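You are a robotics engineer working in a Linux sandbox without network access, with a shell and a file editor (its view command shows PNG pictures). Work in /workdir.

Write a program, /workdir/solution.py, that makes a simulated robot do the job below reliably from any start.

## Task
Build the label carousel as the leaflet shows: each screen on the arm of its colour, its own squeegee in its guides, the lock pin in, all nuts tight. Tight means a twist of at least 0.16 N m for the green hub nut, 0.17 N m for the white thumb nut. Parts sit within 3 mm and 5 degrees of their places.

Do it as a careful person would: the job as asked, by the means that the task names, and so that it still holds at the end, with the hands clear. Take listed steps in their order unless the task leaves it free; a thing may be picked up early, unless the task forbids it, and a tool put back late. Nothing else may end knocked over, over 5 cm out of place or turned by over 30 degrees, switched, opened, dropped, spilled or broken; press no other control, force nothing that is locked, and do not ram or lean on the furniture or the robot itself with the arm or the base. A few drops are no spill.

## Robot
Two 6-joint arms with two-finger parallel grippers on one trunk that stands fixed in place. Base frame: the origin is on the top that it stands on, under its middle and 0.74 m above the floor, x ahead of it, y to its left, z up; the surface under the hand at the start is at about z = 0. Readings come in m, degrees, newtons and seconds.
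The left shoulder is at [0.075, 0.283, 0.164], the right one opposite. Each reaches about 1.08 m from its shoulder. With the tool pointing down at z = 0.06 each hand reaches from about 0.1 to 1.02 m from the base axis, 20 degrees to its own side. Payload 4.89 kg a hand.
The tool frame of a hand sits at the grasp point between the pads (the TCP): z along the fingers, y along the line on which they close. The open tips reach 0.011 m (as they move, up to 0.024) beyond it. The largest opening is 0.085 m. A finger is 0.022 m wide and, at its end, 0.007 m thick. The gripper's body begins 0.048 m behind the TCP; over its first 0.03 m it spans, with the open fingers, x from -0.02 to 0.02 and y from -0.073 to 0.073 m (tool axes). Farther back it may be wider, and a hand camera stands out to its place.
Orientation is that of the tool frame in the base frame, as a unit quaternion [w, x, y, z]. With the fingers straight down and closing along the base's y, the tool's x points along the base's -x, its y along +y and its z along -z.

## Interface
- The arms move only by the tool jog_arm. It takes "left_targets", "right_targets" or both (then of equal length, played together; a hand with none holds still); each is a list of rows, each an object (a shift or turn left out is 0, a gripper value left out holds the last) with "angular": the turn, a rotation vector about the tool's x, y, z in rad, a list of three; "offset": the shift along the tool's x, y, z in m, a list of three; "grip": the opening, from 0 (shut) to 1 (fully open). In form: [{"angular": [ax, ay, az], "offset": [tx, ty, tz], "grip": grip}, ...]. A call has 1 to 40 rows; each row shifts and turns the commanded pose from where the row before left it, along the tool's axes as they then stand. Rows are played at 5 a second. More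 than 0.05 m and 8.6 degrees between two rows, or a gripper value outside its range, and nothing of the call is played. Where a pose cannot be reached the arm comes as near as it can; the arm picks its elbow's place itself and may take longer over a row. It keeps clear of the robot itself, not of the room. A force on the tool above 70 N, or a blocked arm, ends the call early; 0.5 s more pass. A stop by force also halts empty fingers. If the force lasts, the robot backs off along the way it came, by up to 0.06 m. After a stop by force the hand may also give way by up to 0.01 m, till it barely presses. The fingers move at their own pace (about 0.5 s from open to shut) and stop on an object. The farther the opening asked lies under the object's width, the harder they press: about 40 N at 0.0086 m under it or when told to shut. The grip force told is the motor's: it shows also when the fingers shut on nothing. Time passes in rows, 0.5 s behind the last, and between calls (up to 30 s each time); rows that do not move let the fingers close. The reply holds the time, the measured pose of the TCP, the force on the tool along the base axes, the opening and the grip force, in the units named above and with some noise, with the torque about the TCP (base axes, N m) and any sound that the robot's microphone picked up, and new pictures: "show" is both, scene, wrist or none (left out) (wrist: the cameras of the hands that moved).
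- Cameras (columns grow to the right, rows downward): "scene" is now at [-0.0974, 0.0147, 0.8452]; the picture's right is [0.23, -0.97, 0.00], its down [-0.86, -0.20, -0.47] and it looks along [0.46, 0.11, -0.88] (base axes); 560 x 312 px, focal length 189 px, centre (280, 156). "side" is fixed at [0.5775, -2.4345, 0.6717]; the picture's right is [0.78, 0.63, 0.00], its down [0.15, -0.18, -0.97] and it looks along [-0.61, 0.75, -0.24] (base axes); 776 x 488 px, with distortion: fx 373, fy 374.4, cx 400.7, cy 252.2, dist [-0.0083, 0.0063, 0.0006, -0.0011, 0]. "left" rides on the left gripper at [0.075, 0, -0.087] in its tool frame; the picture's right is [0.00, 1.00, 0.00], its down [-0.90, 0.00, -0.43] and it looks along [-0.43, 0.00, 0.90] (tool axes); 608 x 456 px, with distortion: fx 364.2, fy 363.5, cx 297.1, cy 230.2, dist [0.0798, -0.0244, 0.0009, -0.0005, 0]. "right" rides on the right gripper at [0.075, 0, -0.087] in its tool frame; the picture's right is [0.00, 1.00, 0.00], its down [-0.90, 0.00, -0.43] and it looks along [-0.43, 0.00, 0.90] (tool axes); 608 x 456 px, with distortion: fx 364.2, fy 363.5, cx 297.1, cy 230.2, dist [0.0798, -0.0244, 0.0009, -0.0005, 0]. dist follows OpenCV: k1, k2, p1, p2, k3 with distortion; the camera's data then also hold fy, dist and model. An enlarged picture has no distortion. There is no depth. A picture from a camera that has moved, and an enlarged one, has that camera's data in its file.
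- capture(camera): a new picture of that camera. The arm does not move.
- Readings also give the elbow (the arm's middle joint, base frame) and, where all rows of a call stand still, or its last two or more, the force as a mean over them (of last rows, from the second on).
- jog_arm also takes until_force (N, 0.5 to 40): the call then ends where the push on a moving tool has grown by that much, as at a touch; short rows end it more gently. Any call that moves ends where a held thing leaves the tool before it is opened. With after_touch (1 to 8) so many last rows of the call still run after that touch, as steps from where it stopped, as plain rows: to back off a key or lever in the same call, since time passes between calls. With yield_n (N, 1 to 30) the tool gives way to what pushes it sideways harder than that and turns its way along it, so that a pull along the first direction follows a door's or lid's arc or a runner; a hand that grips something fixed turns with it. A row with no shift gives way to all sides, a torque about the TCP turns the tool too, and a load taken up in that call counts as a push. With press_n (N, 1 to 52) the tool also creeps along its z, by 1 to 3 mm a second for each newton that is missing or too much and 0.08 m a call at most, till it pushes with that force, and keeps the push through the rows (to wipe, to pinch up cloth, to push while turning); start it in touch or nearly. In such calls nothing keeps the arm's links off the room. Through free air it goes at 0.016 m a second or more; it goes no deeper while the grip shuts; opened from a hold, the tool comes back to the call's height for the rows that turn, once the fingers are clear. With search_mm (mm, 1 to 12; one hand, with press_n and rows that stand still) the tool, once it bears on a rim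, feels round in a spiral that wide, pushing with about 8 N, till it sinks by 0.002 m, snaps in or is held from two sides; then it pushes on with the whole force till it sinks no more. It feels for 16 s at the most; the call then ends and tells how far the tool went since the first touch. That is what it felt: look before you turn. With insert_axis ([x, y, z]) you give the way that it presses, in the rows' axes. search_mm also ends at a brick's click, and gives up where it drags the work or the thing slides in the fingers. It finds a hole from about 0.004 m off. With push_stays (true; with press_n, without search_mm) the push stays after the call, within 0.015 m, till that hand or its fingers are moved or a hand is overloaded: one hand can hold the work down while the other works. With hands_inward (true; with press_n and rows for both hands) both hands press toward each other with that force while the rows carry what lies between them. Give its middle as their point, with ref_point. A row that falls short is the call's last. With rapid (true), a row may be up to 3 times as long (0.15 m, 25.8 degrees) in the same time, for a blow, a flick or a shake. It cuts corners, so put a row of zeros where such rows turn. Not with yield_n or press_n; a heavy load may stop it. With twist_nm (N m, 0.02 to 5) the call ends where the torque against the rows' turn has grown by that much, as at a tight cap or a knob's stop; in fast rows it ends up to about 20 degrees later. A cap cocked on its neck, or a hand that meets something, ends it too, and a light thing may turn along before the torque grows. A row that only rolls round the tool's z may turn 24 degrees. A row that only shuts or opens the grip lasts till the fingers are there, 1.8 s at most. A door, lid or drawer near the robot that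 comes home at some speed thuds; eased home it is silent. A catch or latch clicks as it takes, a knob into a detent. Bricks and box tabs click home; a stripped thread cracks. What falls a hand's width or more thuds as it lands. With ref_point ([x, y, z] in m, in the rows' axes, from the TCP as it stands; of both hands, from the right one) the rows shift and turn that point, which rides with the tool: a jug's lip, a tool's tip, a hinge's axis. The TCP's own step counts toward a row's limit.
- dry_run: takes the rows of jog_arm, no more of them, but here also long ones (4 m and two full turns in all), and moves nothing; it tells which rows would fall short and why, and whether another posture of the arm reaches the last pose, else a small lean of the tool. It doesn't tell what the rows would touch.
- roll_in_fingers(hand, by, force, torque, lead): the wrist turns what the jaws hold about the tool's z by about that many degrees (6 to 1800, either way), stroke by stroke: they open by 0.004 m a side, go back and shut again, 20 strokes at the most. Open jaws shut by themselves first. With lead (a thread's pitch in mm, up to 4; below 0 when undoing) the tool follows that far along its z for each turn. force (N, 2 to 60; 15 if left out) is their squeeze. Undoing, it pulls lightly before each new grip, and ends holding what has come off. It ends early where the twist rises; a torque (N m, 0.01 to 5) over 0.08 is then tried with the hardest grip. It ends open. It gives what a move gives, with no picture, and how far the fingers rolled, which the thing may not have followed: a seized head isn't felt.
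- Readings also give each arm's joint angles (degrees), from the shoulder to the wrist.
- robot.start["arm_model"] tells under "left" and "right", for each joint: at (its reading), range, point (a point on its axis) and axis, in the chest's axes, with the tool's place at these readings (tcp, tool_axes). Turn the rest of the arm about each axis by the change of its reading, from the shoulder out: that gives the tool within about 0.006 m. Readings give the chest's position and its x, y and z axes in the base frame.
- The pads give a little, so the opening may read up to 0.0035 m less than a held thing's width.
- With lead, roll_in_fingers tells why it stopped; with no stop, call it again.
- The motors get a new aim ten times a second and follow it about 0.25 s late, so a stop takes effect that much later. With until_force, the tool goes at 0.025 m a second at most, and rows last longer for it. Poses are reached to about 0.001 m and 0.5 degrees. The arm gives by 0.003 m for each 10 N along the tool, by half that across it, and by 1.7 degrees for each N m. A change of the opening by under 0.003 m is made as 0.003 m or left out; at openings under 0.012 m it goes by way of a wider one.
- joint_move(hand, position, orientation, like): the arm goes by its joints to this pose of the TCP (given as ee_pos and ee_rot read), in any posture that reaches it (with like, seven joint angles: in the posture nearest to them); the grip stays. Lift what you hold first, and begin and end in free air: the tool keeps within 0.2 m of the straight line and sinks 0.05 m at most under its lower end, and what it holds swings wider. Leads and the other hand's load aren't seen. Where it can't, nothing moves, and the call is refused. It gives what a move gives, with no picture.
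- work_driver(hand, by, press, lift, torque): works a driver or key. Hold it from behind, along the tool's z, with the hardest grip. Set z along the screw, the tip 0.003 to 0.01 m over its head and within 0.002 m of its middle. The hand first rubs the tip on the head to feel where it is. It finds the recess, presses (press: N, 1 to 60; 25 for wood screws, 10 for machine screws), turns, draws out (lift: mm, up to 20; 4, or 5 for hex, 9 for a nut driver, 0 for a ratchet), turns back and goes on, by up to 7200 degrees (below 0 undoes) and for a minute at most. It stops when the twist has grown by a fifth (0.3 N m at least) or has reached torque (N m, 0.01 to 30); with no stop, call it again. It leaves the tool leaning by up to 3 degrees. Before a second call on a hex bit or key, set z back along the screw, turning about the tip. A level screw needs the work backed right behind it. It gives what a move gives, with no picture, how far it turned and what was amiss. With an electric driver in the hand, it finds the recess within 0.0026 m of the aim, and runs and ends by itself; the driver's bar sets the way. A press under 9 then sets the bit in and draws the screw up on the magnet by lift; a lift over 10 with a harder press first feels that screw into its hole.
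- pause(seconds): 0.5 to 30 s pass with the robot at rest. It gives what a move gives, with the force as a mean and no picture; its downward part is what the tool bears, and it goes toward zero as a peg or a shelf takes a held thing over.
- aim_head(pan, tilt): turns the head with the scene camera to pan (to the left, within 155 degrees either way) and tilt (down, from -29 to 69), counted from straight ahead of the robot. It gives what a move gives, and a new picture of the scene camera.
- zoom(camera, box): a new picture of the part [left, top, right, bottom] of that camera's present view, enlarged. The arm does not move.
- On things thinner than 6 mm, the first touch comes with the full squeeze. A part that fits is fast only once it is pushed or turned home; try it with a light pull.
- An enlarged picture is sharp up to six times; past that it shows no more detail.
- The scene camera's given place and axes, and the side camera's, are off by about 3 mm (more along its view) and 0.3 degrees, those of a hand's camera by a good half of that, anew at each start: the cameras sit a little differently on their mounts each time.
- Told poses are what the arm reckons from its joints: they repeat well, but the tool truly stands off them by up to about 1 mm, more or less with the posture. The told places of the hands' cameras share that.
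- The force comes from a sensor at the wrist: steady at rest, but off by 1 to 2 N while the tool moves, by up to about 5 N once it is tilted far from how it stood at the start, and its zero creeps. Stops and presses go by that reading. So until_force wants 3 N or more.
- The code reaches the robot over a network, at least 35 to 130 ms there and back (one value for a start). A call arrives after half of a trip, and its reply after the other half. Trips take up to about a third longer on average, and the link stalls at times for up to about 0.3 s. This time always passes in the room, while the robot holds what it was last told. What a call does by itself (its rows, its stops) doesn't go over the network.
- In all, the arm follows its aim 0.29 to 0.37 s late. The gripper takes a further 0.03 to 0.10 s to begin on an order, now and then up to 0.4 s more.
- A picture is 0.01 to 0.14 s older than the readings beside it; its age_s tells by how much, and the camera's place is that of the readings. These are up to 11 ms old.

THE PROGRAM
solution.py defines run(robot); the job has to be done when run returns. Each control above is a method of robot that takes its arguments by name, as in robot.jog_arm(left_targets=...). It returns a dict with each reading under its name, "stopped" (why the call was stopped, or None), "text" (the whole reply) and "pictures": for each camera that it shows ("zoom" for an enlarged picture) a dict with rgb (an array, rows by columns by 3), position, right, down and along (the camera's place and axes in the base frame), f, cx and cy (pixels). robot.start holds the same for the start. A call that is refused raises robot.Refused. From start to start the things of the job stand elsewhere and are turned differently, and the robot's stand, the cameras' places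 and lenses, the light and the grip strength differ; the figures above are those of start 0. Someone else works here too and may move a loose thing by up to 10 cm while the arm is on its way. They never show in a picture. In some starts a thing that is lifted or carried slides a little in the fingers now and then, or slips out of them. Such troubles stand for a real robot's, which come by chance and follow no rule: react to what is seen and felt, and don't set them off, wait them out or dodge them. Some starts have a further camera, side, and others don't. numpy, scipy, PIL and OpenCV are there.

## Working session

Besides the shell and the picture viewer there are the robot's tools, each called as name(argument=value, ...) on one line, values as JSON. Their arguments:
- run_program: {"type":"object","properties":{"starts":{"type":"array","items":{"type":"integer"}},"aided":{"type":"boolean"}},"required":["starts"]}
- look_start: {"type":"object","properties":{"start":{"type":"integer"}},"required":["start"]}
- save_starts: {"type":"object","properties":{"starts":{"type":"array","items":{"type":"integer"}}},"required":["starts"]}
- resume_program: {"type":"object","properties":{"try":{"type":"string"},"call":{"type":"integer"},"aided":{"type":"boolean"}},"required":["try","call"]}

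Start 0 reads:
t: 0.0
left_ee_pos: [0.5117, 0.3336, 0.259]
left_ee_rot: [0.0, 0.0, 1.0, 0.001]
left_ft_force: [0.0, 0.0, 0.0]
left_moment: [0.0, 0.0, 0.0]
left_opening: 0.0853
left_finger_force: 0.1
left_joint angles: [-6.1, -5.7, 0.0, 108.4, 102.6, 90.1, -6.1]
left_elbow: [0.019, 0.4092, 0.587]
right_ee_pos: [0.593, -0.1468, 0.3061]
right_ee_rot: [0.0, 0.0, 1.0, 0.0]
right_ft_force: [0.0, 0.0, 0.0]
right_moment: [0.0, 0.0, 0.0]
right_opening: 0.0853
right_finger_force: 0.1
right_joint angles: [14.2, 12.7, 0.0, 81.8, 94.4, 90.0, 14.2]
right_elbow: [0.1491, -0.39, 0.5789]
chest position: [-0.0002, -0.0001, 0.164]
chest axes: [[1.0, 0.0, 0.0], [0.0, 1.0, 0.0], [0.0, 0.0, 1.0]]
head pan, tilt: [13.2, 62.0]
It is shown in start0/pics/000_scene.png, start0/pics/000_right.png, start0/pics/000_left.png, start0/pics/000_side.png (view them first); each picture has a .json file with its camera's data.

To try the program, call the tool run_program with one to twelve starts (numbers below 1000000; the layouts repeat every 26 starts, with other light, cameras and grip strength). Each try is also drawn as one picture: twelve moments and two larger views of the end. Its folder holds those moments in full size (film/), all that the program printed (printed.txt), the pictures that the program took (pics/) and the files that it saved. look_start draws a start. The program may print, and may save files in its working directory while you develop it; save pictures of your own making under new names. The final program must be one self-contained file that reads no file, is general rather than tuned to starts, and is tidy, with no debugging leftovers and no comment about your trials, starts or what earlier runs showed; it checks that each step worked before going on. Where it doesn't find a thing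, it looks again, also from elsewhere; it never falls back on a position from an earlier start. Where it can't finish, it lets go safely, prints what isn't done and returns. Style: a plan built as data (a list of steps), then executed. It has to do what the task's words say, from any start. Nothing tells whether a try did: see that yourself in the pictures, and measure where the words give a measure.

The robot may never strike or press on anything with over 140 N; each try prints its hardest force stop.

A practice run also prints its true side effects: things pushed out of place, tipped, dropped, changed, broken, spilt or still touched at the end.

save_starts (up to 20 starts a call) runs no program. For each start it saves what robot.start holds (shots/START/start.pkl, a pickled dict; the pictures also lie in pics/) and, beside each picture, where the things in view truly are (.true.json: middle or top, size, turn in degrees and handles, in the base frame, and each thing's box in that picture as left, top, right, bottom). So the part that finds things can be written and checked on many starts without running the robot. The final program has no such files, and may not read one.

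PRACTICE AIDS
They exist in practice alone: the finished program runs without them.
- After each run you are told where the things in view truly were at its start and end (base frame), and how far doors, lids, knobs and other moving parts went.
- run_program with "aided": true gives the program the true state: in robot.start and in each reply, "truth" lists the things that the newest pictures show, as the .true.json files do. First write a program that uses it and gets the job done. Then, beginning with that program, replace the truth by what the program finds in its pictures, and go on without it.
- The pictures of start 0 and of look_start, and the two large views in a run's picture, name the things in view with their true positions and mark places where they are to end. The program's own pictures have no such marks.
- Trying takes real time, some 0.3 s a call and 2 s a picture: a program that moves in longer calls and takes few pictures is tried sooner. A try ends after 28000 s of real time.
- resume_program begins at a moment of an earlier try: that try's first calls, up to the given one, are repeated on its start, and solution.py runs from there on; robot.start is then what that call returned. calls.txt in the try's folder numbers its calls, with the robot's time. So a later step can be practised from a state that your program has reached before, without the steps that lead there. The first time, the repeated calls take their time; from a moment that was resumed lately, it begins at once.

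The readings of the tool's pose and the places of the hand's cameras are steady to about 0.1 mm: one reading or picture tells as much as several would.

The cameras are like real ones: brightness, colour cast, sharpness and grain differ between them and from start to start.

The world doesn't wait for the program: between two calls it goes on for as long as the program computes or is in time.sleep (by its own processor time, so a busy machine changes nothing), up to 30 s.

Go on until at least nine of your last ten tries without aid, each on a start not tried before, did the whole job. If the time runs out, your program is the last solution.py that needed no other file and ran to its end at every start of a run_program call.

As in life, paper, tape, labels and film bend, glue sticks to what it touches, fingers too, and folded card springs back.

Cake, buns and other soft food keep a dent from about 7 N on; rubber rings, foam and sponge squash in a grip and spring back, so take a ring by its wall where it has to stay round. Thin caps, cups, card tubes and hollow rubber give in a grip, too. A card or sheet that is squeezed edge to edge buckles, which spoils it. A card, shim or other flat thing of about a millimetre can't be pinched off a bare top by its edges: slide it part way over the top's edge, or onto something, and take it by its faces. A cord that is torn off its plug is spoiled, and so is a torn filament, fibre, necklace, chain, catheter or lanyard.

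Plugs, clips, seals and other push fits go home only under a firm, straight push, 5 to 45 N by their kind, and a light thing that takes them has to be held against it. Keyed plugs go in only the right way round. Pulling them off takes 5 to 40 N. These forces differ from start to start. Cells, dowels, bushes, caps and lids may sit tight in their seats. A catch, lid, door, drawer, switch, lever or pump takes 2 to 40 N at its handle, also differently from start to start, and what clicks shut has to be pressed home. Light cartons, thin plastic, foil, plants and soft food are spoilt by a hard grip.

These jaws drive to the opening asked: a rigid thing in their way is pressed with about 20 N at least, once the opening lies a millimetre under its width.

```bash
cd /workdir; ls -laR . | head -50; for f in start0/pics/*.json; do echo $f; cat $f; echo; done; nproc; free -g; python3 -V; pip list 2>/dev/null
```

```text
.:
total 16
drwxr-xr-x  4 agent agent 4096 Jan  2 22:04 .
drwxr-xr-x 22 root  root  4096 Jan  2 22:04 ..
drwxr-xr-x  2 agent agent 4096 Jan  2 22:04 pics
drwxr-xr-x  3 agent agent 4096 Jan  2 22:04 start0

./pics:
total 8
drwxr-xr-x 2 agent agent 4096 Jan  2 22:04 .
drwxr-xr-x 4 agent agent 4096 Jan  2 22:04 ..

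./start0:
total 12
drwxr-xr-x 3 agent agent 4096 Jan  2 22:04 .
drwxr-xr-x 4 agent agent 4096 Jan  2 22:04 ..
drwxr-xr-x 2 agent agent 4096 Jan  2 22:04 pics

./start0/pics:
total 1632
drwxr-xr-x 2 agent agent   4096 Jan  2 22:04 .
drwxr-xr-x 3 agent agent   4096 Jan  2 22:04 ..
-rw-r--r-- 1 agent agent    275 Jan  1  1970 000_left.json
-rw-r--r-- 1 agent agent 334319 Jan  1  1970 000_left.png
-rw-r--r-- 1 agent agent    273 Jan  1  1970 000_right.json
-rw-r--r-- 1 agent agent 431771 Jan  1  1970 000_right.png
-rw-r--r-- 1 agent agent    198 Jan  1  1970 000_scene.json
-rw-r--r-- 1 agent agent 308437 Jan  1  1970 000_scene.png
-rw-r--r-- 1 agent agent    273 Jan  1  1970 000_side.json
-rw-r--r-- 1 agent agent 563971 Jan  1  1970 000_side.png
start0/pics/000_left.json
{"position": [0.4364, 0.3328, 0.3459], "right": [-0.0006, 1.0, 0.0014], "down": [0.9025, -0.0001, 0.4307], "along": [0.4307, 0.0015, -0.9025], "f": 364.2, "cx": 297.1, "cy": 230.2, "fy": 363.5, "dist": [0.0798, -0.0244, 0.0009, -0.0005, 0], "model": "radial", "age_s": 0.037}
start0/pics/000_right.json
{"position": [0.5195, -0.1459, 0.3922], "right": [-0.0012, 1.0, -0.0], "down": [0.9024, 0.0011, 0.4309], "along": [0.4309, 0.0005, -0.9024], "f": 364.2, "cx": 297.1, "cy": 230.2, "fy": 363.5, "dist": [0.0798, -0.0244, 0.0009, -0.0005, 0], "model": "radial", "age_s": 0.043}
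start0/pics/000_scene.json
{"position": [-0.0974, 0.0147, 0.8452], "right": [0.2292, -0.9734, 0.0], "down": [-0.8597, -0.2024, -0.469], "along": [0.4565, 0.1075, -0.8832], "f": 188.6, "cx": 280.0, "cy": 156.0, "age_s": 0.048}
start0/pics/000_side.json
{"position": [0.5775, -2.4345, 0.6717], "right": [0.7766, 0.63, 0.0], "down": [0.1494, -0.1842, -0.9715], "along": [-0.612, 0.7545, -0.2372], "f": 373.0, "cx": 400.7, "cy": 252.2, "fy": 374.4, "dist": [-0.0083, 0.0063, 0.0006, -0.0011, 0], "model": "radial", "age_s": 0.03}
2
               total        used        free      shared  buff/cache   available
Mem:               3           0           3           0           0           3
Swap:              0           0           0
Python 3.13.15
```

View /workdir/start0/pics/000_scene.png

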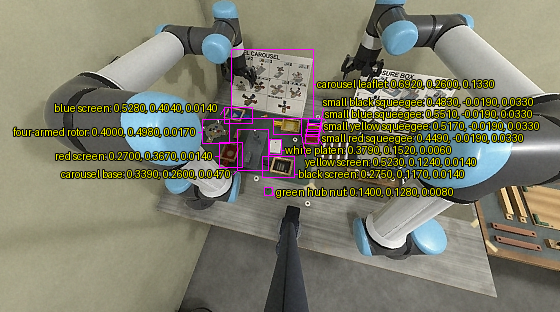

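View /workdir/start0/pics/000_right.png

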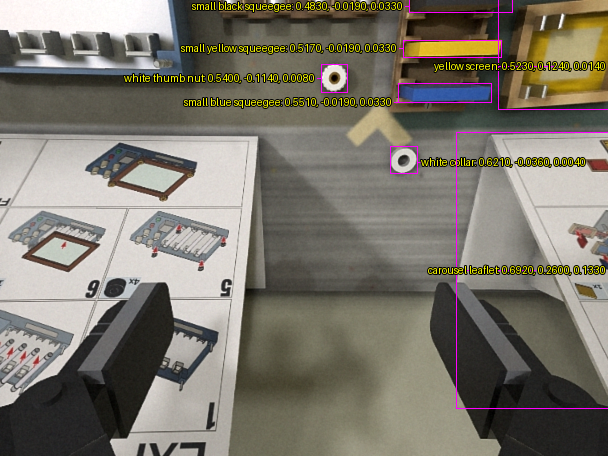

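View /workdir/start0/pics/000_left.png

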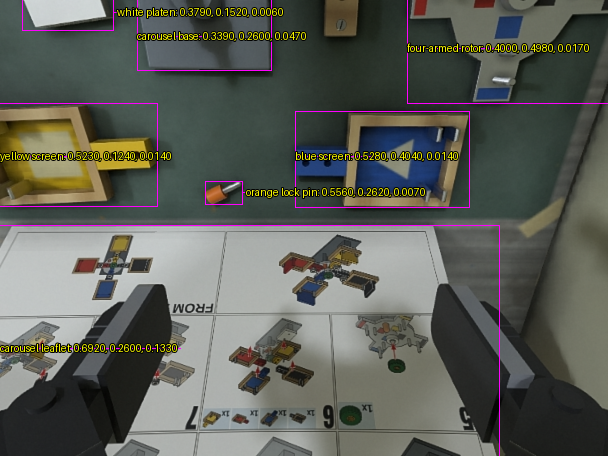

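View /workdir/start0/pics/000_side.png

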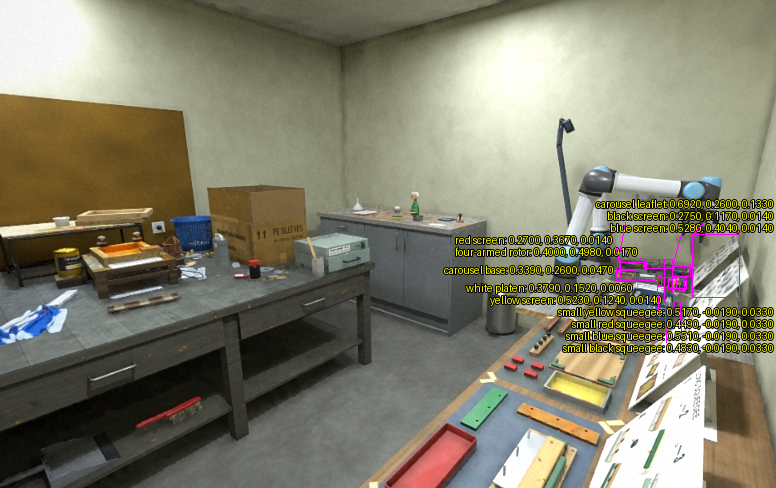

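save_starts(starts=[0,1,2,3,4,5,6,7,8,9,10,11,12,13,14,15,16,17,18,19])

```text
shots/0: start.pkl, pics/000_scene.true.json, pics/000_right.true.json, pics/000_left.true.json, pics/000_side.true.json
shots/1: start.pkl, pics/000_scene.true.json, pics/000_right.true.json, pics/000_left.true.json, pics/000_side.true.json
shots/2: start.pkl, pics/000_scene.true.json, pics/000_right.true.json, pics/000_left.true.json, pics/000_side.true.json
shots/3: start.pkl, pics/000_scene.true.json, pics/000_right.true.json, pics/000_left.true.json, pics/000_side.true.json
shots/4: start.pkl, pics/000_scene.true.json, pics/000_right.true.json, pics/000_left.true.json, pics/000_side.true.json
shots/5: start.pkl, pics/000_scene.true.json, pics/000_right.true.json, pics/000_left.true.json, pics/000_side.true.json
shots/6: start.pkl, pics/000_scene.true.json, pics/000_right.true.json, pics/000_left.true.json, pics/000_side.true.json
shots/7: start.pkl, pics/000_scene.true.json, pics/000_right.true.json, pics/000_left.true.json, pics/000_side.true.json
shots/8: start.pkl, pics/000_scene.true.json, pics/000_right.true.json, pics/000_left.true.json, pics/000_side.true.json
shots/9: start.pkl, pics/000_scene.true.json, pics/000_right.true.json, pics/000_left.true.json, pics/000_side.true.json
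shots/10: start.pkl, pics/000_scene.true.json, pics/000_right.true.json, pics/000_left.true.json, pics/000_side.true.json
shots/11: start.pkl, pics/000_scene.true.json, pics/000_right.true.json, pics/000_left.true.json, pics/000_side.true.json
shots/12: start.pkl, pics/000_scene.true.json, pics/000_right.true.json, pics/000_left.true.json, pics/000_side.true.json
shots/13: start.pkl, pics/000_scene.true.json, pics/000_right.true.json, pics/000_left.true.json, pics/000_side.true.json
shots/14: start.pkl, pics/000_scene.true.json, pics/000_right.true.json, pics/000_left.true.json, pics/000_side.true.json
shots/15: start.pkl, pics/000_scene.true.json, pics/000_right.true.json, pics/000_left.true.json, pics/000_side.true.json
shots/16: start.pkl, pics/000_scene.true.json, pics/000_right.true.json, pics/000_left.true.json, pics/000_side.true.json
shots/17: start.pkl, pics/000_scene.true.json, pics/000_right.true.json, pics/000_left.true.json, pics/000_side.true.json
shots/18: start.pkl, pics/000_scene.true.json, pics/000_right.true.json, pics/000_left.true.json, pics/000_side.true.json
shots/19: start.pkl, pics/000_scene.true.json, pics/000_right.true.json, pics/000_left.true.json, pics/000_side.true.json
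```

```bash
cd /workdir; ls -R shots/0; cat shots/0/pics/000_scene.true.json; echo; cat shots/0/pics/000_right.true.json; echo;  cat shots/0/pics/000_left.true.json; python3 -c "
import pickle
d=pickle.load(open('shots/0/start.pkl','rb'))
for k,v in d.items():
    if k=='pictures':
        for c,p in v.items(): print(c,{a:(b if a!='rgb' else b.shape) for a,b in p.items()})
    else: print(k,':',v)
"; python3 -c "import numpy,scipy,cv2,PIL;print(numpy.__version__,scipy.__version__,cv2.__version__,PIL.__version__)"; python3 -c "import matplotlib"; python3 -c "import numba"; which gcc g++ cc
```

```text
shots/0:
pics
start.pkl

shots/0/pics:
000_left.json
000_left.png
000_left.true.json
000_right.json
000_right.png
000_right.true.json
000_scene.json
000_scene.png
000_scene.true.json
000_side.json
000_side.png
000_side.true.json
{"time_s": 0.0, "things": [{"name": "carousel base", "centre": [0.339, 0.26, 0.047], "size": [0.1, 0.222, 0.094], "yaw": -90.0, "tilt": 0, "foot_top_z": [0.0, 0.094], "box": [237, 129, 268, 170]}, {"name": "white platen", "centre": [0.379, 0.152, 0.006], "size": [0.056, 0.08, 0.012], "yaw": -81.0, "tilt": 0, "foot_top_z": [0.0, 0.012], "box": [269, 139, 281, 154]}, {"name": "four-armed rotor", "centre": [0.4, 0.498, 0.017], "size": [0.154, 0.154, 0.034], "yaw": -90.0, "tilt": 0, "foot_top_z": [0.0, 0.034], "box": [202, 119, 229, 143]}, {"name": "white collar", "centre": [0.621, -0.036, 0.004], "size": [0.026, 0.026, 0.008], "yaw": 137.0, "tilt": 0, "foot_top_z": [0.0, 0.008]}, {"name": "yellow screen", "centre": [0.523, 0.124, 0.014], "size": [0.084, 0.147, 0.028], "yaw": 3.0, "tilt": 0, "foot_top_z": [0.0, 0.028], "box": [273, 118, 301, 134]}, {"name": "small yellow squeegee", "centre": [0.517, -0.019, 0.033], "size": [0.063, 0.01, 0.054], "yaw":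 -90.0, "tilt": 0, "foot_top_z": [0.006, 0.06], "box": [307, 123, 320, 131]}, {"name": "red screen", "centre": [0.27, 0.367, 0.014], "size": [0.084, 0.147, 0.028], "yaw": 90.0, "tilt": 0, "foot_top_z": [0.0, 0.028], "box": [219, 142, 242, 167]}, {"name": "small red squeegee", "centre": [0.449, -0.019, 0.033], "size": [0.063, 0.01, 0.054], "yaw": -90.0, "tilt": 0, "foot_top_z": [0.006, 0.06], "box": [305, 134, 318, 143]}, {"name": "blue screen", "centre": [0.528, 0.404, 0.014], "size": [0.084, 0.147, 0.028], "yaw": 179.0, "tilt": 0, "foot_top_z": [0.0, 0.028], "box": [224, 107, 252, 123]}, {"name": "small blue squeegee", "centre": [0.551, -0.019, 0.033], "size": [0.063, 0.01, 0.054], "yaw": -90.0, "tilt": 0, "foot_top_z": [0.006, 0.06], "box": [308, 118, 321, 125]}, {"name": "black screen", "centre": [0.275, 0.117, 0.014], "size": [0.084, 0.147, 0.028], "yaw": 0.0, "tilt": 0, "foot_top_z": [0.0, 0.028], "box": [262, 156, 294, 177]}, {"name": "small black squeegee", "centre": [0.483, -0.019, 0.033], "size": [0.063, 0.01, 0.054], "yaw": -90.0, "tilt": 0, "foot_top_z": [0.006, 0.06], "box": [306, 129, 319, 136]}, {"name": "orange lock pin", "centre": [0.556, 0.262, 0.007], "size": [0.014, 0.014, 0.036], "yaw": 24.0, "tilt": 90, "foot_top_z": [-0.001, 0.015]}, {"name": "green hub nut", "centre": [0.14, 0.128, 0.008], "size": [0.034, 0.034, 0.015], "yaw": 28.0, "tilt": 0, "foot_top_z": [0.0, 0.015], "box": [264, 187, 272, 195]}, {"name": "white thumb nut", "centre": [0.54, -0.114, 0.008], "size": [0.024, 0.024, 0.015], "yaw": 53.0, "tilt": 0, "foot_top_z": [0.0, 0.015]}, {"name": "carousel leaflet", "centre": [0.692, 0.26, 0.133], "size": [0.42, 0.193, 0.265], "yaw": -90.0, "tilt": 0, "foot_top_z": [0.0, 0.265], "box": [231, 49, 313, 118]}]}
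{"time_s": 0.0, "things": [{"name": "carousel base", "centre": [0.339, 0.26, 0.047], "size": [0.1, 0.222, 0.094], "yaw": -90.0, "tilt": 0, "foot_top_z": [0.0, 0.094]}, {"name": "white platen", "centre": [0.379, 0.152, 0.006], "size": [0.056, 0.08, 0.012], "yaw": -81.0, "tilt": 0, "foot_top_z": [0.0, 0.012]}, {"name": "four-armed rotor", "centre": [0.4, 0.498, 0.017], "size": [0.154, 0.154, 0.034], "yaw": -90.0, "tilt": 0, "foot_top_z": [0.0, 0.034]}, {"name": "white collar", "centre": [0.621, -0.036, 0.004], "size": [0.026, 0.026, 0.008], "yaw": 137.0, "tilt": 0, "foot_top_z": [0.0, 0.008], "box": [390, 146, 417, 173]}, {"name": "yellow screen", "centre": [0.523, 0.124, 0.014], "size": [0.084, 0.147, 0.028], "yaw": 3.0, "tilt": 0, "foot_top_z": [0.0, 0.028], "box": [498, -3, 615, 109]}, {"name": "small yellow squeegee", "centre": [0.517, -0.019, 0.033], "size": [0.063, 0.01, 0.054], "yaw": -90.0, "tilt": 0, "foot_top_z": [0.006, 0.06], "box": [403, 40, 501, 57]}, {"name": "red screen", "centre": [0.27, 0.367, 0.014], "size": [0.084, 0.147, 0.028], "yaw": 90.0, "tilt": 0, "foot_top_z": [0.0, 0.028]}, {"name": "small red squeegee", "centre": [0.449, -0.019, 0.033], "size": [0.063, 0.01, 0.054], "yaw": -90.0, "tilt": 0, "foot_top_z": [0.006, 0.06]}, {"name": "blue screen", "centre": [0.528, 0.404, 0.014], "size": [0.084, 0.147, 0.028], "yaw": 179.0, "tilt": 0, "foot_top_z": [0.0, 0.028]}, {"name": "small blue squeegee", "centre": [0.551, -0.019, 0.033], "size": [0.063, 0.01, 0.054], "yaw": -90.0, "tilt": 0, "foot_top_z": [0.006, 0.06], "box": [398, 83, 491, 102]}, {"name": "black screen", "centre": [0.275, 0.117, 0.014], "size": [0.084, 0.147, 0.028], "yaw": 0.0, "tilt": 0, "foot_top_z": [0.0, 0.028]}, {"name": "small black squeegee", "centre": [0.483, -0.019, 0.033], "size":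 [0.063, 0.01, 0.054], "yaw": -90.0, "tilt": 0, "foot_top_z": [0.006, 0.06], "box": [409, -4, 512, 12]}, {"name": "orange lock pin", "centre": [0.556, 0.262, 0.007], "size": [0.014, 0.014, 0.036], "yaw": 24.0, "tilt": 90, "foot_top_z": [-0.001, 0.015]}, {"name": "green hub nut", "centre": [0.14, 0.128, 0.008], "size": [0.034, 0.034, 0.015], "yaw": 28.0, "tilt": 0, "foot_top_z": [0.0, 0.015]}, {"name": "white thumb nut", "centre": [0.54, -0.114, 0.008], "size": [0.024, 0.024, 0.015], "yaw": 53.0, "tilt": 0, "foot_top_z": [0.0, 0.015], "box": [321, 64, 347, 92]}, {"name": "carousel leaflet", "centre": [0.692, 0.26, 0.133], "size": [0.42, 0.193, 0.265], "yaw": -90.0, "tilt": 0, "foot_top_z": [0.0, 0.265], "box": [456, 132, 614, 408]}]}
{"time_s": 0.0, "things": [{"name": "carousel base", "centre": [0.339, 0.26, 0.047], "size": [0.1, 0.222, 0.094], "yaw": -90.0, "tilt": 0, "foot_top_z": [0.0, 0.094], "box": [137, -3, 271, 70]}, {"name": "white platen", "centre": [0.379, 0.152, 0.006], "size": [0.056, 0.08, 0.012], "yaw": -81.0, "tilt": 0, "foot_top_z": [0.0, 0.012], "box": [22, -6, 113, 30]}, {"name": "four-armed rotor", "centre": [0.4, 0.498, 0.017], "size": [0.154, 0.154, 0.034], "yaw": -90.0, "tilt": 0, "foot_top_z": [0.0, 0.034], "box": [407, -7, 615, 103]}, {"name": "white collar", "centre": [0.621, -0.036, 0.004], "size": [0.026, 0.026, 0.008], "yaw": 137.0, "tilt": 0, "foot_top_z": [0.0, 0.008]}, {"name": "yellow screen", "centre": [0.523, 0.124, 0.014], "size": [0.084, 0.147, 0.028], "yaw": 3.0, "tilt": 0, "foot_top_z": [0.0, 0.028], "box": [-19, 103, 157, 206]}, {"name": "small yellow squeegee", "centre": [0.517, -0.019, 0.033], "size": [0.063, 0.01, 0.054], "yaw": -90.0, "tilt": 0, "foot_top_z": [0.006, 0.06]}, {"name": "red screen", "centre": [0.27, 0.367, 0.014],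 "size": [0.084, 0.147, 0.028], "yaw": 90.0, "tilt": 0, "foot_top_z": [0.0, 0.028]}, {"name": "small red squeegee", "centre": [0.449, -0.019, 0.033], "size": [0.063, 0.01, 0.054], "yaw": -90.0, "tilt": 0, "foot_top_z": [0.006, 0.06]}, {"name": "blue screen", "centre": [0.528, 0.404, 0.014], "size": [0.084, 0.147, 0.028], "yaw": 179.0, "tilt": 0, "foot_top_z": [0.0, 0.028], "box": [295, 111, 469, 207]}, {"name": "small blue squeegee", "centre": [0.551, -0.019, 0.033], "size": [0.063, 0.01, 0.054], "yaw": -90.0, "tilt": 0, "foot_top_z": [0.006, 0.06]}, {"name": "black screen", "centre": [0.275, 0.117, 0.014], "size": [0.084, 0.147, 0.028], "yaw": 0.0, "tilt": 0, "foot_top_z": [0.0, 0.028]}, {"name": "small black squeegee", "centre": [0.483, -0.019, 0.033], "size": [0.063, 0.01, 0.054], "yaw": -90.0, "tilt": 0, "foot_top_z": [0.006, 0.06]}, {"name": "orange lock pin", "centre": [0.556, 0.262, 0.007], "size": [0.014, 0.014, 0.036], "yaw": 24.0, "tilt": 90, "foot_top_z": [-0.001, 0.015], "box": [205, 181, 242, 204]}, {"name": "green hub nut", "centre": [0.14, 0.128, 0.008], "size": [0.034, 0.034, 0.015], "yaw": 28.0, "tilt": 0, "foot_top_z": [0.0, 0.015]}, {"name": "white thumb nut", "centre": [0.54, -0.114, 0.008], "size": [0.024, 0.024, 0.015], "yaw": 53.0, "tilt": 0, "foot_top_z": [0.0, 0.015]}, {"name": "carousel leaflet", "centre": [0.692, 0.26, 0.133], "size": [0.42, 0.193, 0.265], "yaw": -90.0, "tilt": 0, "foot_top_z": [0.0, 0.265], "box": [-22, 225, 499, 469]}]}stopped : None
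text : t: 0.0
left_ee_pos: [0.5117, 0.3336, 0.259]
left_ee_rot: [0.0, 0.0, 1.0, 0.001]
left_ft_force: [0.0, 0.0, 0.0]
left_moment: [0.0, 0.0, 0.0]
left_opening: 0.0853
left_finger_force: 0.1
left_joint angles: [-6.1, -5.7, 0.0, 108.4, 102.6, 90.1, -6.1]
left_elbow: [0.019, 0.4092, 0.587]
right_ee_pos: [0.593, -0.1468, 0.3061]
right_ee_rot: [0.0, 0.0, 1.0, 0.0]
right_ft_force: [0.0, 0.0, 0.0]
right_moment: [0.0, 0.0, 0.0]
right_opening: 0.0853
right_finger_force: 0.1
right_joint angles: [14.2, 12.7, 0.0, 81.8, 94.4, 90.0, 14.2]
right_elbow: [0.1491, -0.39, 0.5789]
chest position: [-0.0002, -0.0001, 0.164]
chest axes: [[1.0, 0.0, 0.0], [0.0, 1.0, 0.0], [0.0, 0.0, 1.0]]
head pan, tilt: [13.2, 62.0]
t : 0.0
left_ee_pos : [0.5117, 0.3336, 0.259]
left_ee_rot : [0.0, 0.0, 1.0, 0.001]
left_ft_force : [0.0, 0.0, 0.0]
left_moment : [0.0, 0.0, 0.0]
left_opening : 0.0853
left_finger_force : 0.1
left_joint angles : [-6.1, -5.7, 0.0, 108.4, 102.6, 90.1, -6.1]
left_elbow : [0.019, 0.4092, 0.587]
right_ee_pos : [0.593, -0.1468, 0.3061]
right_ee_rot : [0.0, 0.0, 1.0, 0.0]
right_ft_force : [0.0, 0.0, 0.0]
right_moment : [0.0, 0.0, 0.0]
right_opening : 0.0853
right_finger_force : 0.1
right_joint angles : [14.2, 12.7, 0.0, 81.8, 94.4, 90.0, 14.2]
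right_elbow : [0.1491, -0.39, 0.5789]
chest position : [-0.0002, -0.0001, 0.164]
chest axes : [[1.0, 0.0, 0.0], [0.0, 1.0, 0.0], [0.0, 0.0, 1.0]]
head pan, tilt : [13.2, 62.0]
scene {'position': array([-0.0974,  0.0147,  0.8452]), 'right': array([ 0.2292, -0.9734,  0.    ]), 'down': array([-0.8597, -0.2024, -0.469 ]), 'along': array([ 0.4565,  0.1075, -0.8832]), 'f': 188.6, 'cx': 280.0, 'cy': 156.0, 'age_s': 0.048, 'rgb': (312, 560, 3)}
right {'position': array([ 0.5195, -0.1459,  0.3922]), 'right': array([-0.0012,  1.    , -0.    ]), 'down': array([0.9024, 0.0011, 0.4309]), 'along': array([ 4.309e-01,  5.000e-04, -9.024e-01]), 'f': 364.2, 'cx': 297.1, 'cy': 230.2, 'fy': 363.5, 'dist': array([ 0.0798, -0.0244,  0.0009, -0.0005,  0.    ]), 'model': 'radial', 'age_s': 0.043, 'rgb': (456, 608, 3)}
left {'position': array([0.4364, 0.3328, 0.3459]), 'right': array([-6.0e-04,  1.0e+00,  1.4e-03]), 'down': array([ 9.025e-01, -1.000e-04,  4.307e-01]), 'along': array([ 0.4307,  0.0015, -0.9025]), 'f': 364.2, 'cx': 297.1, 'cy': 230.2, 'fy': 363.5, 'dist': array([ 0.0798, -0.0244,  0.0009, -0.0005,  0.    ]), 'model': 'radial', 'age_s': 0.037, 'rgb': (456, 608, 3)}
side {'position': array([ 0.5775, -2.4345,  0.6717]), 'right': array([0.7766, 0.63  , 0.    ]), 'down': array([ 0.1494, -0.1842, -0.9715]), 'along': array([-0.612 ,  0.7545, -0.2372]), 'f': 373.0, 'cx': 400.7, 'cy': 252.2, 'fy': 374.4, 'dist': array([-0.0083,  0.0063,  0.0006, -0.0011,  0.    ]), 'model': 'radial', 'age_s': 0.03, 'rgb': (488, 776, 3)}
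arm_model : {'left': {'at': [-6.05, -5.72, 0.0, 108.35, 102.61, 90.05, -6.06], 'range': [[-170.0, 170.0], [-95.0, 112.0], [0.0, 0.0], [2.0, 164.0], [-66.0, 273.0], [-170.0, 170.0], [-175.0, 175.0]], 'point': [[0.06, 0.42, 0.0], [0.0745, 0.2828, 0.0], [0.0745, 0.2828, 0.0], [0.0186, 0.4086, 0.4229], [0.399, 0.4489, 0.3372], [0.4124, 0.3226, 0.3372], [0.5118, 0.3332, 0.2371]], 'axis': [[0.0, 0.0, -1.0], [-0.1054, 0.9944, 0.0], [0.0, 0.0, 0.0], [-0.1054, 0.9944, 0.0], [0.1054, -0.9944, 0.0], [0.9944, 0.1054, -0.0004], [0.0005, -0.0009, 1.0]], 'slides': [False, False, False, False, False, False, False], 'tcp': [0.5117, 0.3334, 0.0951], 'tool_axes': [[-1.0, 0.0002, 0.0005], [0.0002, 1.0, 0.0009], [-0.0005, 0.0009, -1.0]]}, 'right': {'at': [14.22, 12.65, 0.0, 81.81, 94.42, 90.02, 14.2], 'range': [[-170.0, 170.0], [-95.0, 112.0], [0.0, 0.0], [2.0, 164.0], [-66.0, 273.0], [-170.0, 170.0], [-175.0, 175.0]], 'point': [[0.06, -0.42, 0.0], [0.0261, -0.2862, 0.0], [0.0261, -0.2862, 0.0], [0.1485, -0.3903, 0.4147], [0.5273, -0.2943, 0.3842], [0.4961, -0.1712, 0.3842], [0.593, -0.1467, 0.2842]], 'axis': [[0.0, 0.0, 1.0], [-0.2457, 0.9694, 0.0], [0.0, 0.0, 0.0], [-0.2457, 0.9694, 0.0], [0.2457, -0.9694, 0.0], [-0.9694, -0.2457, 0.0008], [-0.0006, -0.0006, -1.0]], 'slides': [False, False, False, False, False, False, False], 'tcp': [0.5929, -0.1468, 0.1421], 'tool_axes': [[-1.0, -0.0003, 0.0006], [-0.0003, 1.0, -0.0006], [-0.0006, -0.0006, -1.0]]}}
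2.3.5 1.16.1 4.12.0 12.3.0Traceback (most recent call last):
  File "<string>", line 1, in <module>
    import matplotlib
ModuleNotFoundError: No module named 'matplotlib'
Traceback (most recent call last):
  File "<string>", line 1, in <module>
    import numba
ModuleNotFoundError: No module named 'numba'
which: no gcc in (/usr/local/sbin:/usr/local/bin:/usr/sbin:/usr/bin:/sbin:/bin)
which: no g++ in (/usr/local/sbin:/usr/local/bin:/usr/sbin:/usr/bin:/sbin:/bin)
which: no cc in (/usr/local/sbin:/usr/local/bin:/usr/sbin:/usr/bin:/sbin:/bin)
```

save_starts(starts=[20,21,22,23,24,25])

```text
shots/20: start.pkl, pics/000_scene.true.json, pics/000_right.true.json, pics/000_left.true.json, pics/000_side.true.json
shots/21: start.pkl, pics/000_scene.true.json, pics/000_right.true.json, pics/000_left.true.json, pics/000_side.true.json
shots/22: start.pkl, pics/000_scene.true.json, pics/000_right.true.json, pics/000_left.true.json, pics/000_side.true.json
shots/23: start.pkl, pics/000_scene.true.json, pics/000_right.true.json, pics/000_left.true.json, pics/000_side.true.json
shots/24: start.pkl, pics/000_scene.true.json, pics/000_right.true.json, pics/000_left.true.json, pics/000_side.true.json
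shots/25: start.pkl, pics/000_scene.true.json, pics/000_right.true.json, pics/000_left.true.json, pics/000_side.true.json
```

```bash
cd /workdir; python3 -c "
import json,pickle,os
for s in range(26):
    T={}
    for c in ['scene','left','right','side']:
        f=f'shots/{s}/pics/000_{c}.true.json'
        if os.path.exists(f):
            for t in json.load(open(f))['things']: T[t['name']]=t
    d=pickle.load(open(f'shots/{s}/start.pkl','rb'))
    print('==',s,d['left_ee_pos'],d['right_ee_pos'],d['chest position'],d['head pan, tilt'],list(d['pictures']), d['pictures']['scene']['position'], d['pictures']['scene']['f'], d['pictures']['left']['f'])
    print('   '+'; '.join('%s %.3f %.3f %d%s'%(n.replace('small ','').replace('squeegee','sq').replace('screen','sc').replace('carousel ',''),t['centre'][0],t['centre'][1],t['yaw'],'' if t['tilt']==0 else ' T%d'%t['tilt']) for n,t in T.items()))
"
```

```text
== 0 [0.5117, 0.3336, 0.259] [0.593, -0.1468, 0.3061] [-0.0002, -0.0001, 0.164] [13.2, 62.0] ['scene', 'right', 'left', 'side'] [-0.0974  0.0147  0.8452] 188.6 364.2
   base 0.339 0.260 -90; white platen 0.379 0.152 -81; four-armed rotor 0.400 0.498 -90; white collar 0.621 -0.036 137; yellow sc 0.523 0.124 3; yellow sq 0.517 -0.019 -90; red sc 0.270 0.367 90; red sq 0.449 -0.019 -90; blue sc 0.528 0.404 179; blue sq 0.551 -0.019 -90; black sc 0.275 0.117 0; black sq 0.483 -0.019 -90; orange lock pin 0.556 0.262 24 T90; green hub nut 0.140 0.128 28; white thumb nut 0.540 -0.114 53; leaflet 0.692 0.260 -90
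== 1 [0.5793, 0.3007, 0.2471] [0.5398, -0.1526, 0.293] [-0.0001, -0.0001, 0.164] [8.2, 65.7] ['scene', 'right', 'left', 'side'] [-0.1008  0.0086  0.8413] 206.6 364.2
   base 0.265 0.210 -91; white platen 0.344 0.093 -93; brass bearing ring 0.253 -0.134 -143; four-armed rotor 0.421 0.426 -5; yellow sc 0.475 0.067 0; yellow sq 0.467 -0.069 -90; red sc 0.233 0.404 117; red sq 0.399 -0.069 -90; blue sc 0.455 0.250 -177; blue sq 0.501 -0.069 -90; black sc 0.240 0.066 -3; black sq 0.433 -0.069 -90; green hub nut 0.508 -0.150 109; white thumb nut 0.058 0.160 -122; leaflet 0.640 0.225 -91; exposure tube 0.365 -0.140 -90 T3
== 2 [0.1527, 0.6676, 0.3057] [0.4661, 0.086, 0.32] [-0.0001, 0.0002, 0.1639] [36.8, 58.4] ['scene', 'right', 'left', 'side'] [-0.1052  0.041   0.8495] 252.1 364.2
   base 0.313 0.459 -88; white platen 0.364 0.318 -92; brass bearing ring 0.096 0.279 24; four-armed rotor 0.378 0.700 -168; white collar 0.258 0.116 124; yellow sc 0.516 0.326 9; yellow sq 0.517 0.181 -90; red sc 0.165 0.621 166; red sq 0.449 0.181 -90; blue sc 0.533 0.599 -178; blue sq 0.551 0.181 -90; black sc 0.216 0.289 78; black sq 0.483 0.181 -90; orange lock pin 0.436 0.565 0 T90; green hub nut 0.469 0.483 59; white thumb nut 0.615 0.198 -158
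== 3 [0.5731, 0.3403, 0.2654] [0.6532, -0.2818, 0.2658] [0.0, -0.0003, 0.1639] [17.6, 60.6] ['scene', 'right', 'left', 'side'] [-0.0971  0.0199  0.8469] 241.6 364.2
   base 0.339 0.260 -90; white platen 0.393 0.096 113; brass bearing ring 0.236 -0.060 156; four-armed rotor 0.400 0.498 -90; white collar 0.665 -0.004 -48; yellow sc 0.503 0.112 1; yellow sq 0.517 -0.019 -90; red sc 0.219 0.414 -84; red sq 0.449 -0.019 -90; blue sc 0.525 0.403 180; blue sq 0.551 -0.019 -90; black sc 0.275 0.117 0; black sq 0.483 -0.019 -90; green hub nut 0.349 -0.037 -154; white thumb nut 0.147 0.073 117Traceback (most recent call last):
  File "<string>", line 10, in <module>
    print('==',s,d['left_ee_pos'],d['right_ee_pos'],d['chest position'],d['head pan, tilt'],list(d['pictures']), d['pictures']['scene']['position'], d['pictures']['scene']['f'], d['pictures']['left']['f'])
                                                                        ~^^^^^^^^^^^^^^^^^^
KeyError: 'head pan, tilt'
```

look_start(start=1)

```text
t: 0.0
left_ee_pos: [0.5793, 0.3007, 0.2471]
left_ee_rot: [0.0, 0.0, 1.0, 0.0]
left_ft_force: [0.0, 0.0, 0.0]
left_moment: [0.0, 0.0, 0.0]
left_opening: 0.0851
left_finger_force: 0.0
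left_joint angles: [-1.6, 4.9, 0.0, 99.7, 104.6, 90.0, -1.6]
left_elbow: [0.0959, 0.4141, 0.588]
right_ee_pos: [0.5398, -0.1526, 0.293]
right_ee_rot: [-0.001, 0.0, 1.0, 0.0]
right_ft_force: [0.0, 0.0, 0.0]
right_moment: [0.0, 0.0, 0.0]
right_opening: 0.0851
right_finger_force: 0.0
right_joint angles: [15.0, 6.0, 0.0, 91.6, 97.5, 90.0, 15.0]
right_elbow: [0.101, -0.4018, 0.587]
chest position: [-0.0001, -0.0001, 0.164]
chest axes: [[1.0, 0.0, 0.0], [0.0, 1.0, 0.0], [0.0, 0.0, 1.0]]
head pan, tilt: [8.2, 65.7]
pictures: runs/003_start1/pics/000_scene.png, runs/003_start1/pics/000_right.png, runs/003_start1/pics/000_left.png, runs/003_start1/pics/000_side.png
```

```bash
cd /workdir; python3 -c "
import json,pickle,os
for s in range(4,26):
    T={}
    for c in ['scene','left','right','side']:
        f=f'shots/{s}/pics/000_{c}.true.json'
        if os.path.exists(f):
            for t in json.load(open(f))['things']: T[t['name']]=t
    d=pickle.load(open(f'shots/{s}/start.pkl','rb'))
    print('==',s,d['left_ee_pos'],d['right_ee_pos'],d.get('head pan, tilt'),list(d['pictures']), d['pictures']['scene']['position'], d['pictures']['scene']['f'], d['pictures']['left']['f'])
    print('   '+'; '.join('%s %.3f %.3f %d%s'%(n.replace('small ','').replace('squeegee','sq').replace('screen','sc').replace('carousel ','').replace('four-armed ','').replace('orange lock ','').replace('brass bearing ','').replace('white ','').replace('green ',''),t['centre'][0],t['centre'][1],t['yaw'],'' if t['tilt']==0 else ' T%d'%t['tilt']) for n,t in T.items()))
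d=pickle.load(open(f'shots/4/start.pkl','rb'));print(d['text'])
"
```

```text
== 4 [0.4989, 0.4219, 0.2547] [0.5571, -0.0648, 0.296] None ['scene', 'right', 'left', 'side'] [ 0.6254 -1.7838  1.5125] 275.8 364.2
   base 0.348 0.262 -90; platen 0.142 0.285 -166; ring 0.399 0.157 36; rotor 0.400 0.498 -90; yellow sc 0.513 0.121 1; yellow sq 0.517 -0.019 -90; red sc 0.238 0.429 171; red sq 0.449 -0.019 -90; blue sc 0.525 0.403 180; blue sq 0.551 -0.019 -90; black sc 0.284 0.070 3; black sq 0.483 -0.019 -90; thumb nut 0.498 0.261 119; leaflet 0.680 0.263 -90; exposure tube 0.415 -0.128 -90 T3
== 5 [0.3678, 0.4237, 0.3092] [0.4751, 0.0002, 0.2685] [29.0, 62.6] ['scene', 'right', 'left', 'side'] [-0.1044  0.0309  0.8446] 257.1 364.2
   base 0.339 0.260 -90; platen 0.100 0.295 -29; ring 0.333 -0.024 -1; rotor 0.400 0.498 -90; yellow sc 0.491 0.110 -2; yellow sq 0.517 -0.019 -90; red sc 0.275 0.403 180; red sq 0.449 -0.019 -90; blue sc 0.525 0.403 180; blue sq 0.551 -0.019 -90; black sc 0.330 0.098 -61; black sq 0.483 -0.019 -90; pin 0.376 0.342 -56 T90; hub nut 0.385 -0.041 8; thumb nut 0.178 0.013 113
== 6 [0.471, 0.3043, 0.3393] [0.6537, -0.2824, 0.2721] [16.5, 61.8] ['scene', 'right', 'left', 'side'] [-0.0981  0.0184  0.8455] 214.4 364.2
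   base 0.190 0.243 90; platen 0.526 0.204 163; ring 0.651 -0.080 -142; rotor 0.395 0.443 -86; collar 0.199 -0.085 -116; yellow sc 0.419 0.078 -108; yellow sq 0.517 -0.069 -90; red sc 0.179 0.422 -171; red sq 0.449 -0.069 -90; blue sc 0.525 0.353 180; blue sq 0.551 -0.069 -90; black sc 0.236 0.097 -1; black sq 0.483 -0.069 -90; pin 0.347 0.189 8 T90; hub nut 0.345 -0.053 170; thumb nut 0.581 -0.150 -118
== 7 [0.3595, 0.5019, 0.2818] [0.4741, 0.0241, 0.3126] [51.4, 62.4] ['scene', 'right', 'left', 'side'] [-0.1203  0.0499  0.8448] 247.1 364.2
   base 0.347 0.370 -87; platen 0.416 0.267 -86; ring 0.396 0.179 -114; rotor 0.367 0.588 -88; collar 0.304 0.015 160; yellow sc 0.506 0.174 88; yellow sq 0.517 0.081 -90; red sc 0.176 0.546 -123; red sq 0.449 0.081 -90; blue sc 0.526 0.525 -175; blue sq 0.551 0.081 -90; black sc 0.297 0.150 -11; black sq 0.483 0.081 -90; pin 0.501 0.402 -17 T90; hub nut 0.189 0.176 177; thumb nut 0.248 0.267 176
== 8 [0.167, 0.6803, 0.3048] [0.4657, 0.0899, 0.3284] [38.9, 52.8] ['scene', 'right', 'left', 'side'] [-0.1022  0.0467  0.8564] 215.7 364.2
   base 0.347 0.482 -91; platen 0.404 0.350 -80; ring 0.285 0.124 -165; rotor 0.394 0.677 -89; collar 0.630 0.168 -65; yellow sc 0.519 0.333 0; yellow sq 0.517 0.181 -90; red sc 0.127 0.619 -40; red sq 0.449 0.181 -90; blue sc 0.525 0.603 180; blue sq 0.551 0.181 -90; black sc 0.298 0.265 -2; black sq 0.483 0.181 -90; hub nut 0.198 0.275 -3; thumb nut 0.712 0.208 -127
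== 9 [0.4519, 0.332, 0.3247] [0.5882, -0.1397, 0.2912] [23.6, 57.8] ['scene', 'right', 'left', 'side'] [-0.0967  0.0277  0.8502] 214.2 364.2
   base 0.345 0.211 -91; platen 0.524 0.215 -81; ring 0.350 0.099 -149; rotor 0.400 0.448 -90; collar 0.208 0.012 -32; yellow sc 0.473 0.072 -115; yellow sq 0.517 -0.069 -90; red sc 0.275 0.353 180; red sq 0.449 -0.069 -90; blue sc 0.537 0.363 -179; blue sq 0.551 -0.069 -90; black sc 0.140 0.208 179; black sq 0.483 -0.069 -90; pin 0.413 0.345 57 T90; hub nut 0.292 0.014 159; thumb nut 0.217 0.087 162
== 10 [0.1497, 0.6657, 0.275] [0.473, 0.0434, 0.2579] [33.9, 59.9] ['scene', 'right', 'left', 'side'] [-0.1046  0.0373  0.8477] 224.3 364.2
   base 0.339 0.460 -90; platen 0.374 0.354 -92; ring 0.339 0.184 -176; rotor 0.373 0.695 94; collar 0.255 0.088 -174; yellow sc 0.525 0.317 0; yellow sq 0.517 0.181 -90; red sc 0.143 0.593 -28; red sq 0.449 0.181 -90; blue sc 0.520 0.600 177; blue sq 0.551 0.181 -90; black sc 0.203 0.337 100; black sq 0.483 0.181 -90; pin 0.494 0.493 53 T90; hub nut 0.257 0.225 -86; thumb nut 0.617 0.210 -31
== 11 [0.4839, 0.4539, 0.2534] [0.5577, -0.0598, 0.3246] [20.8, 67.4] ['scene', 'right', 'left', 'side'] [-0.1061  0.0204  0.8395] 191.6 364.2
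   base 0.313 0.364 -91; platen 0.378 0.219 168; ring 0.353 0.076 -152; rotor 0.356 0.597 -91; collar 0.530 0.008 -92; yellow sc 0.515 0.231 -4; yellow sq 0.517 0.081 -90; red sc 0.173 0.570 55; red sq 0.449 0.081 -90; blue sc 0.531 0.476 176; blue sq 0.551 0.081 -90; black sc 0.275 0.217 0; black sq 0.483 0.081 -90; pin 0.517 0.351 -43 T90; hub nut 0.269 0.049 144; thumb nut 0.598 0.035 159
== 12 [0.499, 0.3591, 0.3308] [0.5535, -0.0909, 0.329] None ['scene', 'right', 'left', 'side'] [ 0.6721 -1.7226  1.5986] 270.1 364.2
   base 0.339 0.260 -90; platen 0.143 0.068 59; ring 0.635 -0.018 149; rotor 0.400 0.498 -90; collar 0.442 0.159 -26; yellow sc 0.438 0.075 -91; yellow sq 0.517 -0.019 -90; red sc 0.239 0.449 24; red sq 0.449 -0.019 -90; blue sc 0.528 0.387 179; blue sq 0.551 -0.019 -90; black sc 0.275 0.117 0; black sq 0.483 -0.019 -90; pin 0.487 0.259 -9 T90; thumb nut 0.550 0.216 -108; leaflet 0.694 0.243 -90
== 13 [0.3026, 0.2444, 0.3026] [0.5529, -0.0932, 0.2967] None ['scene', 'right', 'left', 'side'] [ 0.6031 -2.4763  1.5107] 337.0 364.2
   base 0.186 0.257 90; platen 0.335 0.133 23; ring 0.566 -0.061 169; rotor 0.347 0.436 -89; yellow sc 0.475 0.068 0; yellow sq 0.467 -0.069 -90; red sc 0.198 0.423 -172; red sq 0.399 -0.069 -90; blue sc 0.475 0.353 -180; blue sq 0.501 -0.069 -90; black sc 0.221 0.058 0; black sq 0.433 -0.069 -90; pin 0.453 0.209 132 T90; thumb nut 0.484 -0.175 12; exposure tube 0.365 -0.140 -90 T3
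== 14 [0.4407, 0.347, 0.3229] [0.5547, -0.0856, 0.2802] None ['scene', 'right', 'left', 'side'] [ 0.5545 -1.7926  1.6023] 283.7 364.2Traceback (most recent call last):
  File "<string>", line 11, in <module>
    print('   '+'; '.join('%s %.3f %.3f %d%s'%(n.replace('small ','').replace('squeegee','sq').replace('screen','sc').replace('carousel ','').replace('four-armed ','').replace('orange lock ','').replace('brass bearing ','').replace('white ','').replace('green ',''),t['centre'][0],t['centre'][1],t['yaw'],'' if t['tilt']==0 else ' T%d'%t['tilt']) for n,t in T.items()))
                ~~~~~~~~~^^^^^^^^^^^^^^^^^^^^^^^^^^^^^^^^^^^^^^^^^^^^^^^^^^^^^^^^^^^^^^^^^^^^^^^^^^^^^^^^^^^^^^^^^^^^^^^^^^^^^^^^^^^^^^^^^^^^^^^^^^^^^^^^^^^^^^^^^^^^^^^^^^^^^^^^^^^^^^^^^^^^^^^^^^^^^^^^^^^^^^^^^^^^^^^^^^^^^^^^^^^^^^^^^^^^^^^^^^^^^^^^^^^^^^^^^^^^^^^^^^^^^^^^^^^^^^^^^^^^^^^^^^^^^^^^^^^^^^^^^^^^^^^^^^^^^^^^^^^^^^^^^^^^^^^^^^^^^^^^^^^^^^^^^^^^^^^^^^^^^^^
  File "<string>", line 11, in <genexpr>
    print('   '+'; '.join('%s %.3f %.3f %d%s'%(n.replace('small ','').replace('squeegee','sq').replace('screen','sc').replace('carousel ','').replace('four-armed ','').replace('orange lock ','').replace('brass bearing ','').replace('white ','').replace('green ',''),t['centre'][0],t['centre'][1],t['yaw'],'' if t['tilt']==0 else ' T%d'%t['tilt']) for n,t in T.items()))
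                                                                                                                                                                                                                                                                                                        ~^^^^^^^
KeyError: 'yaw'
```

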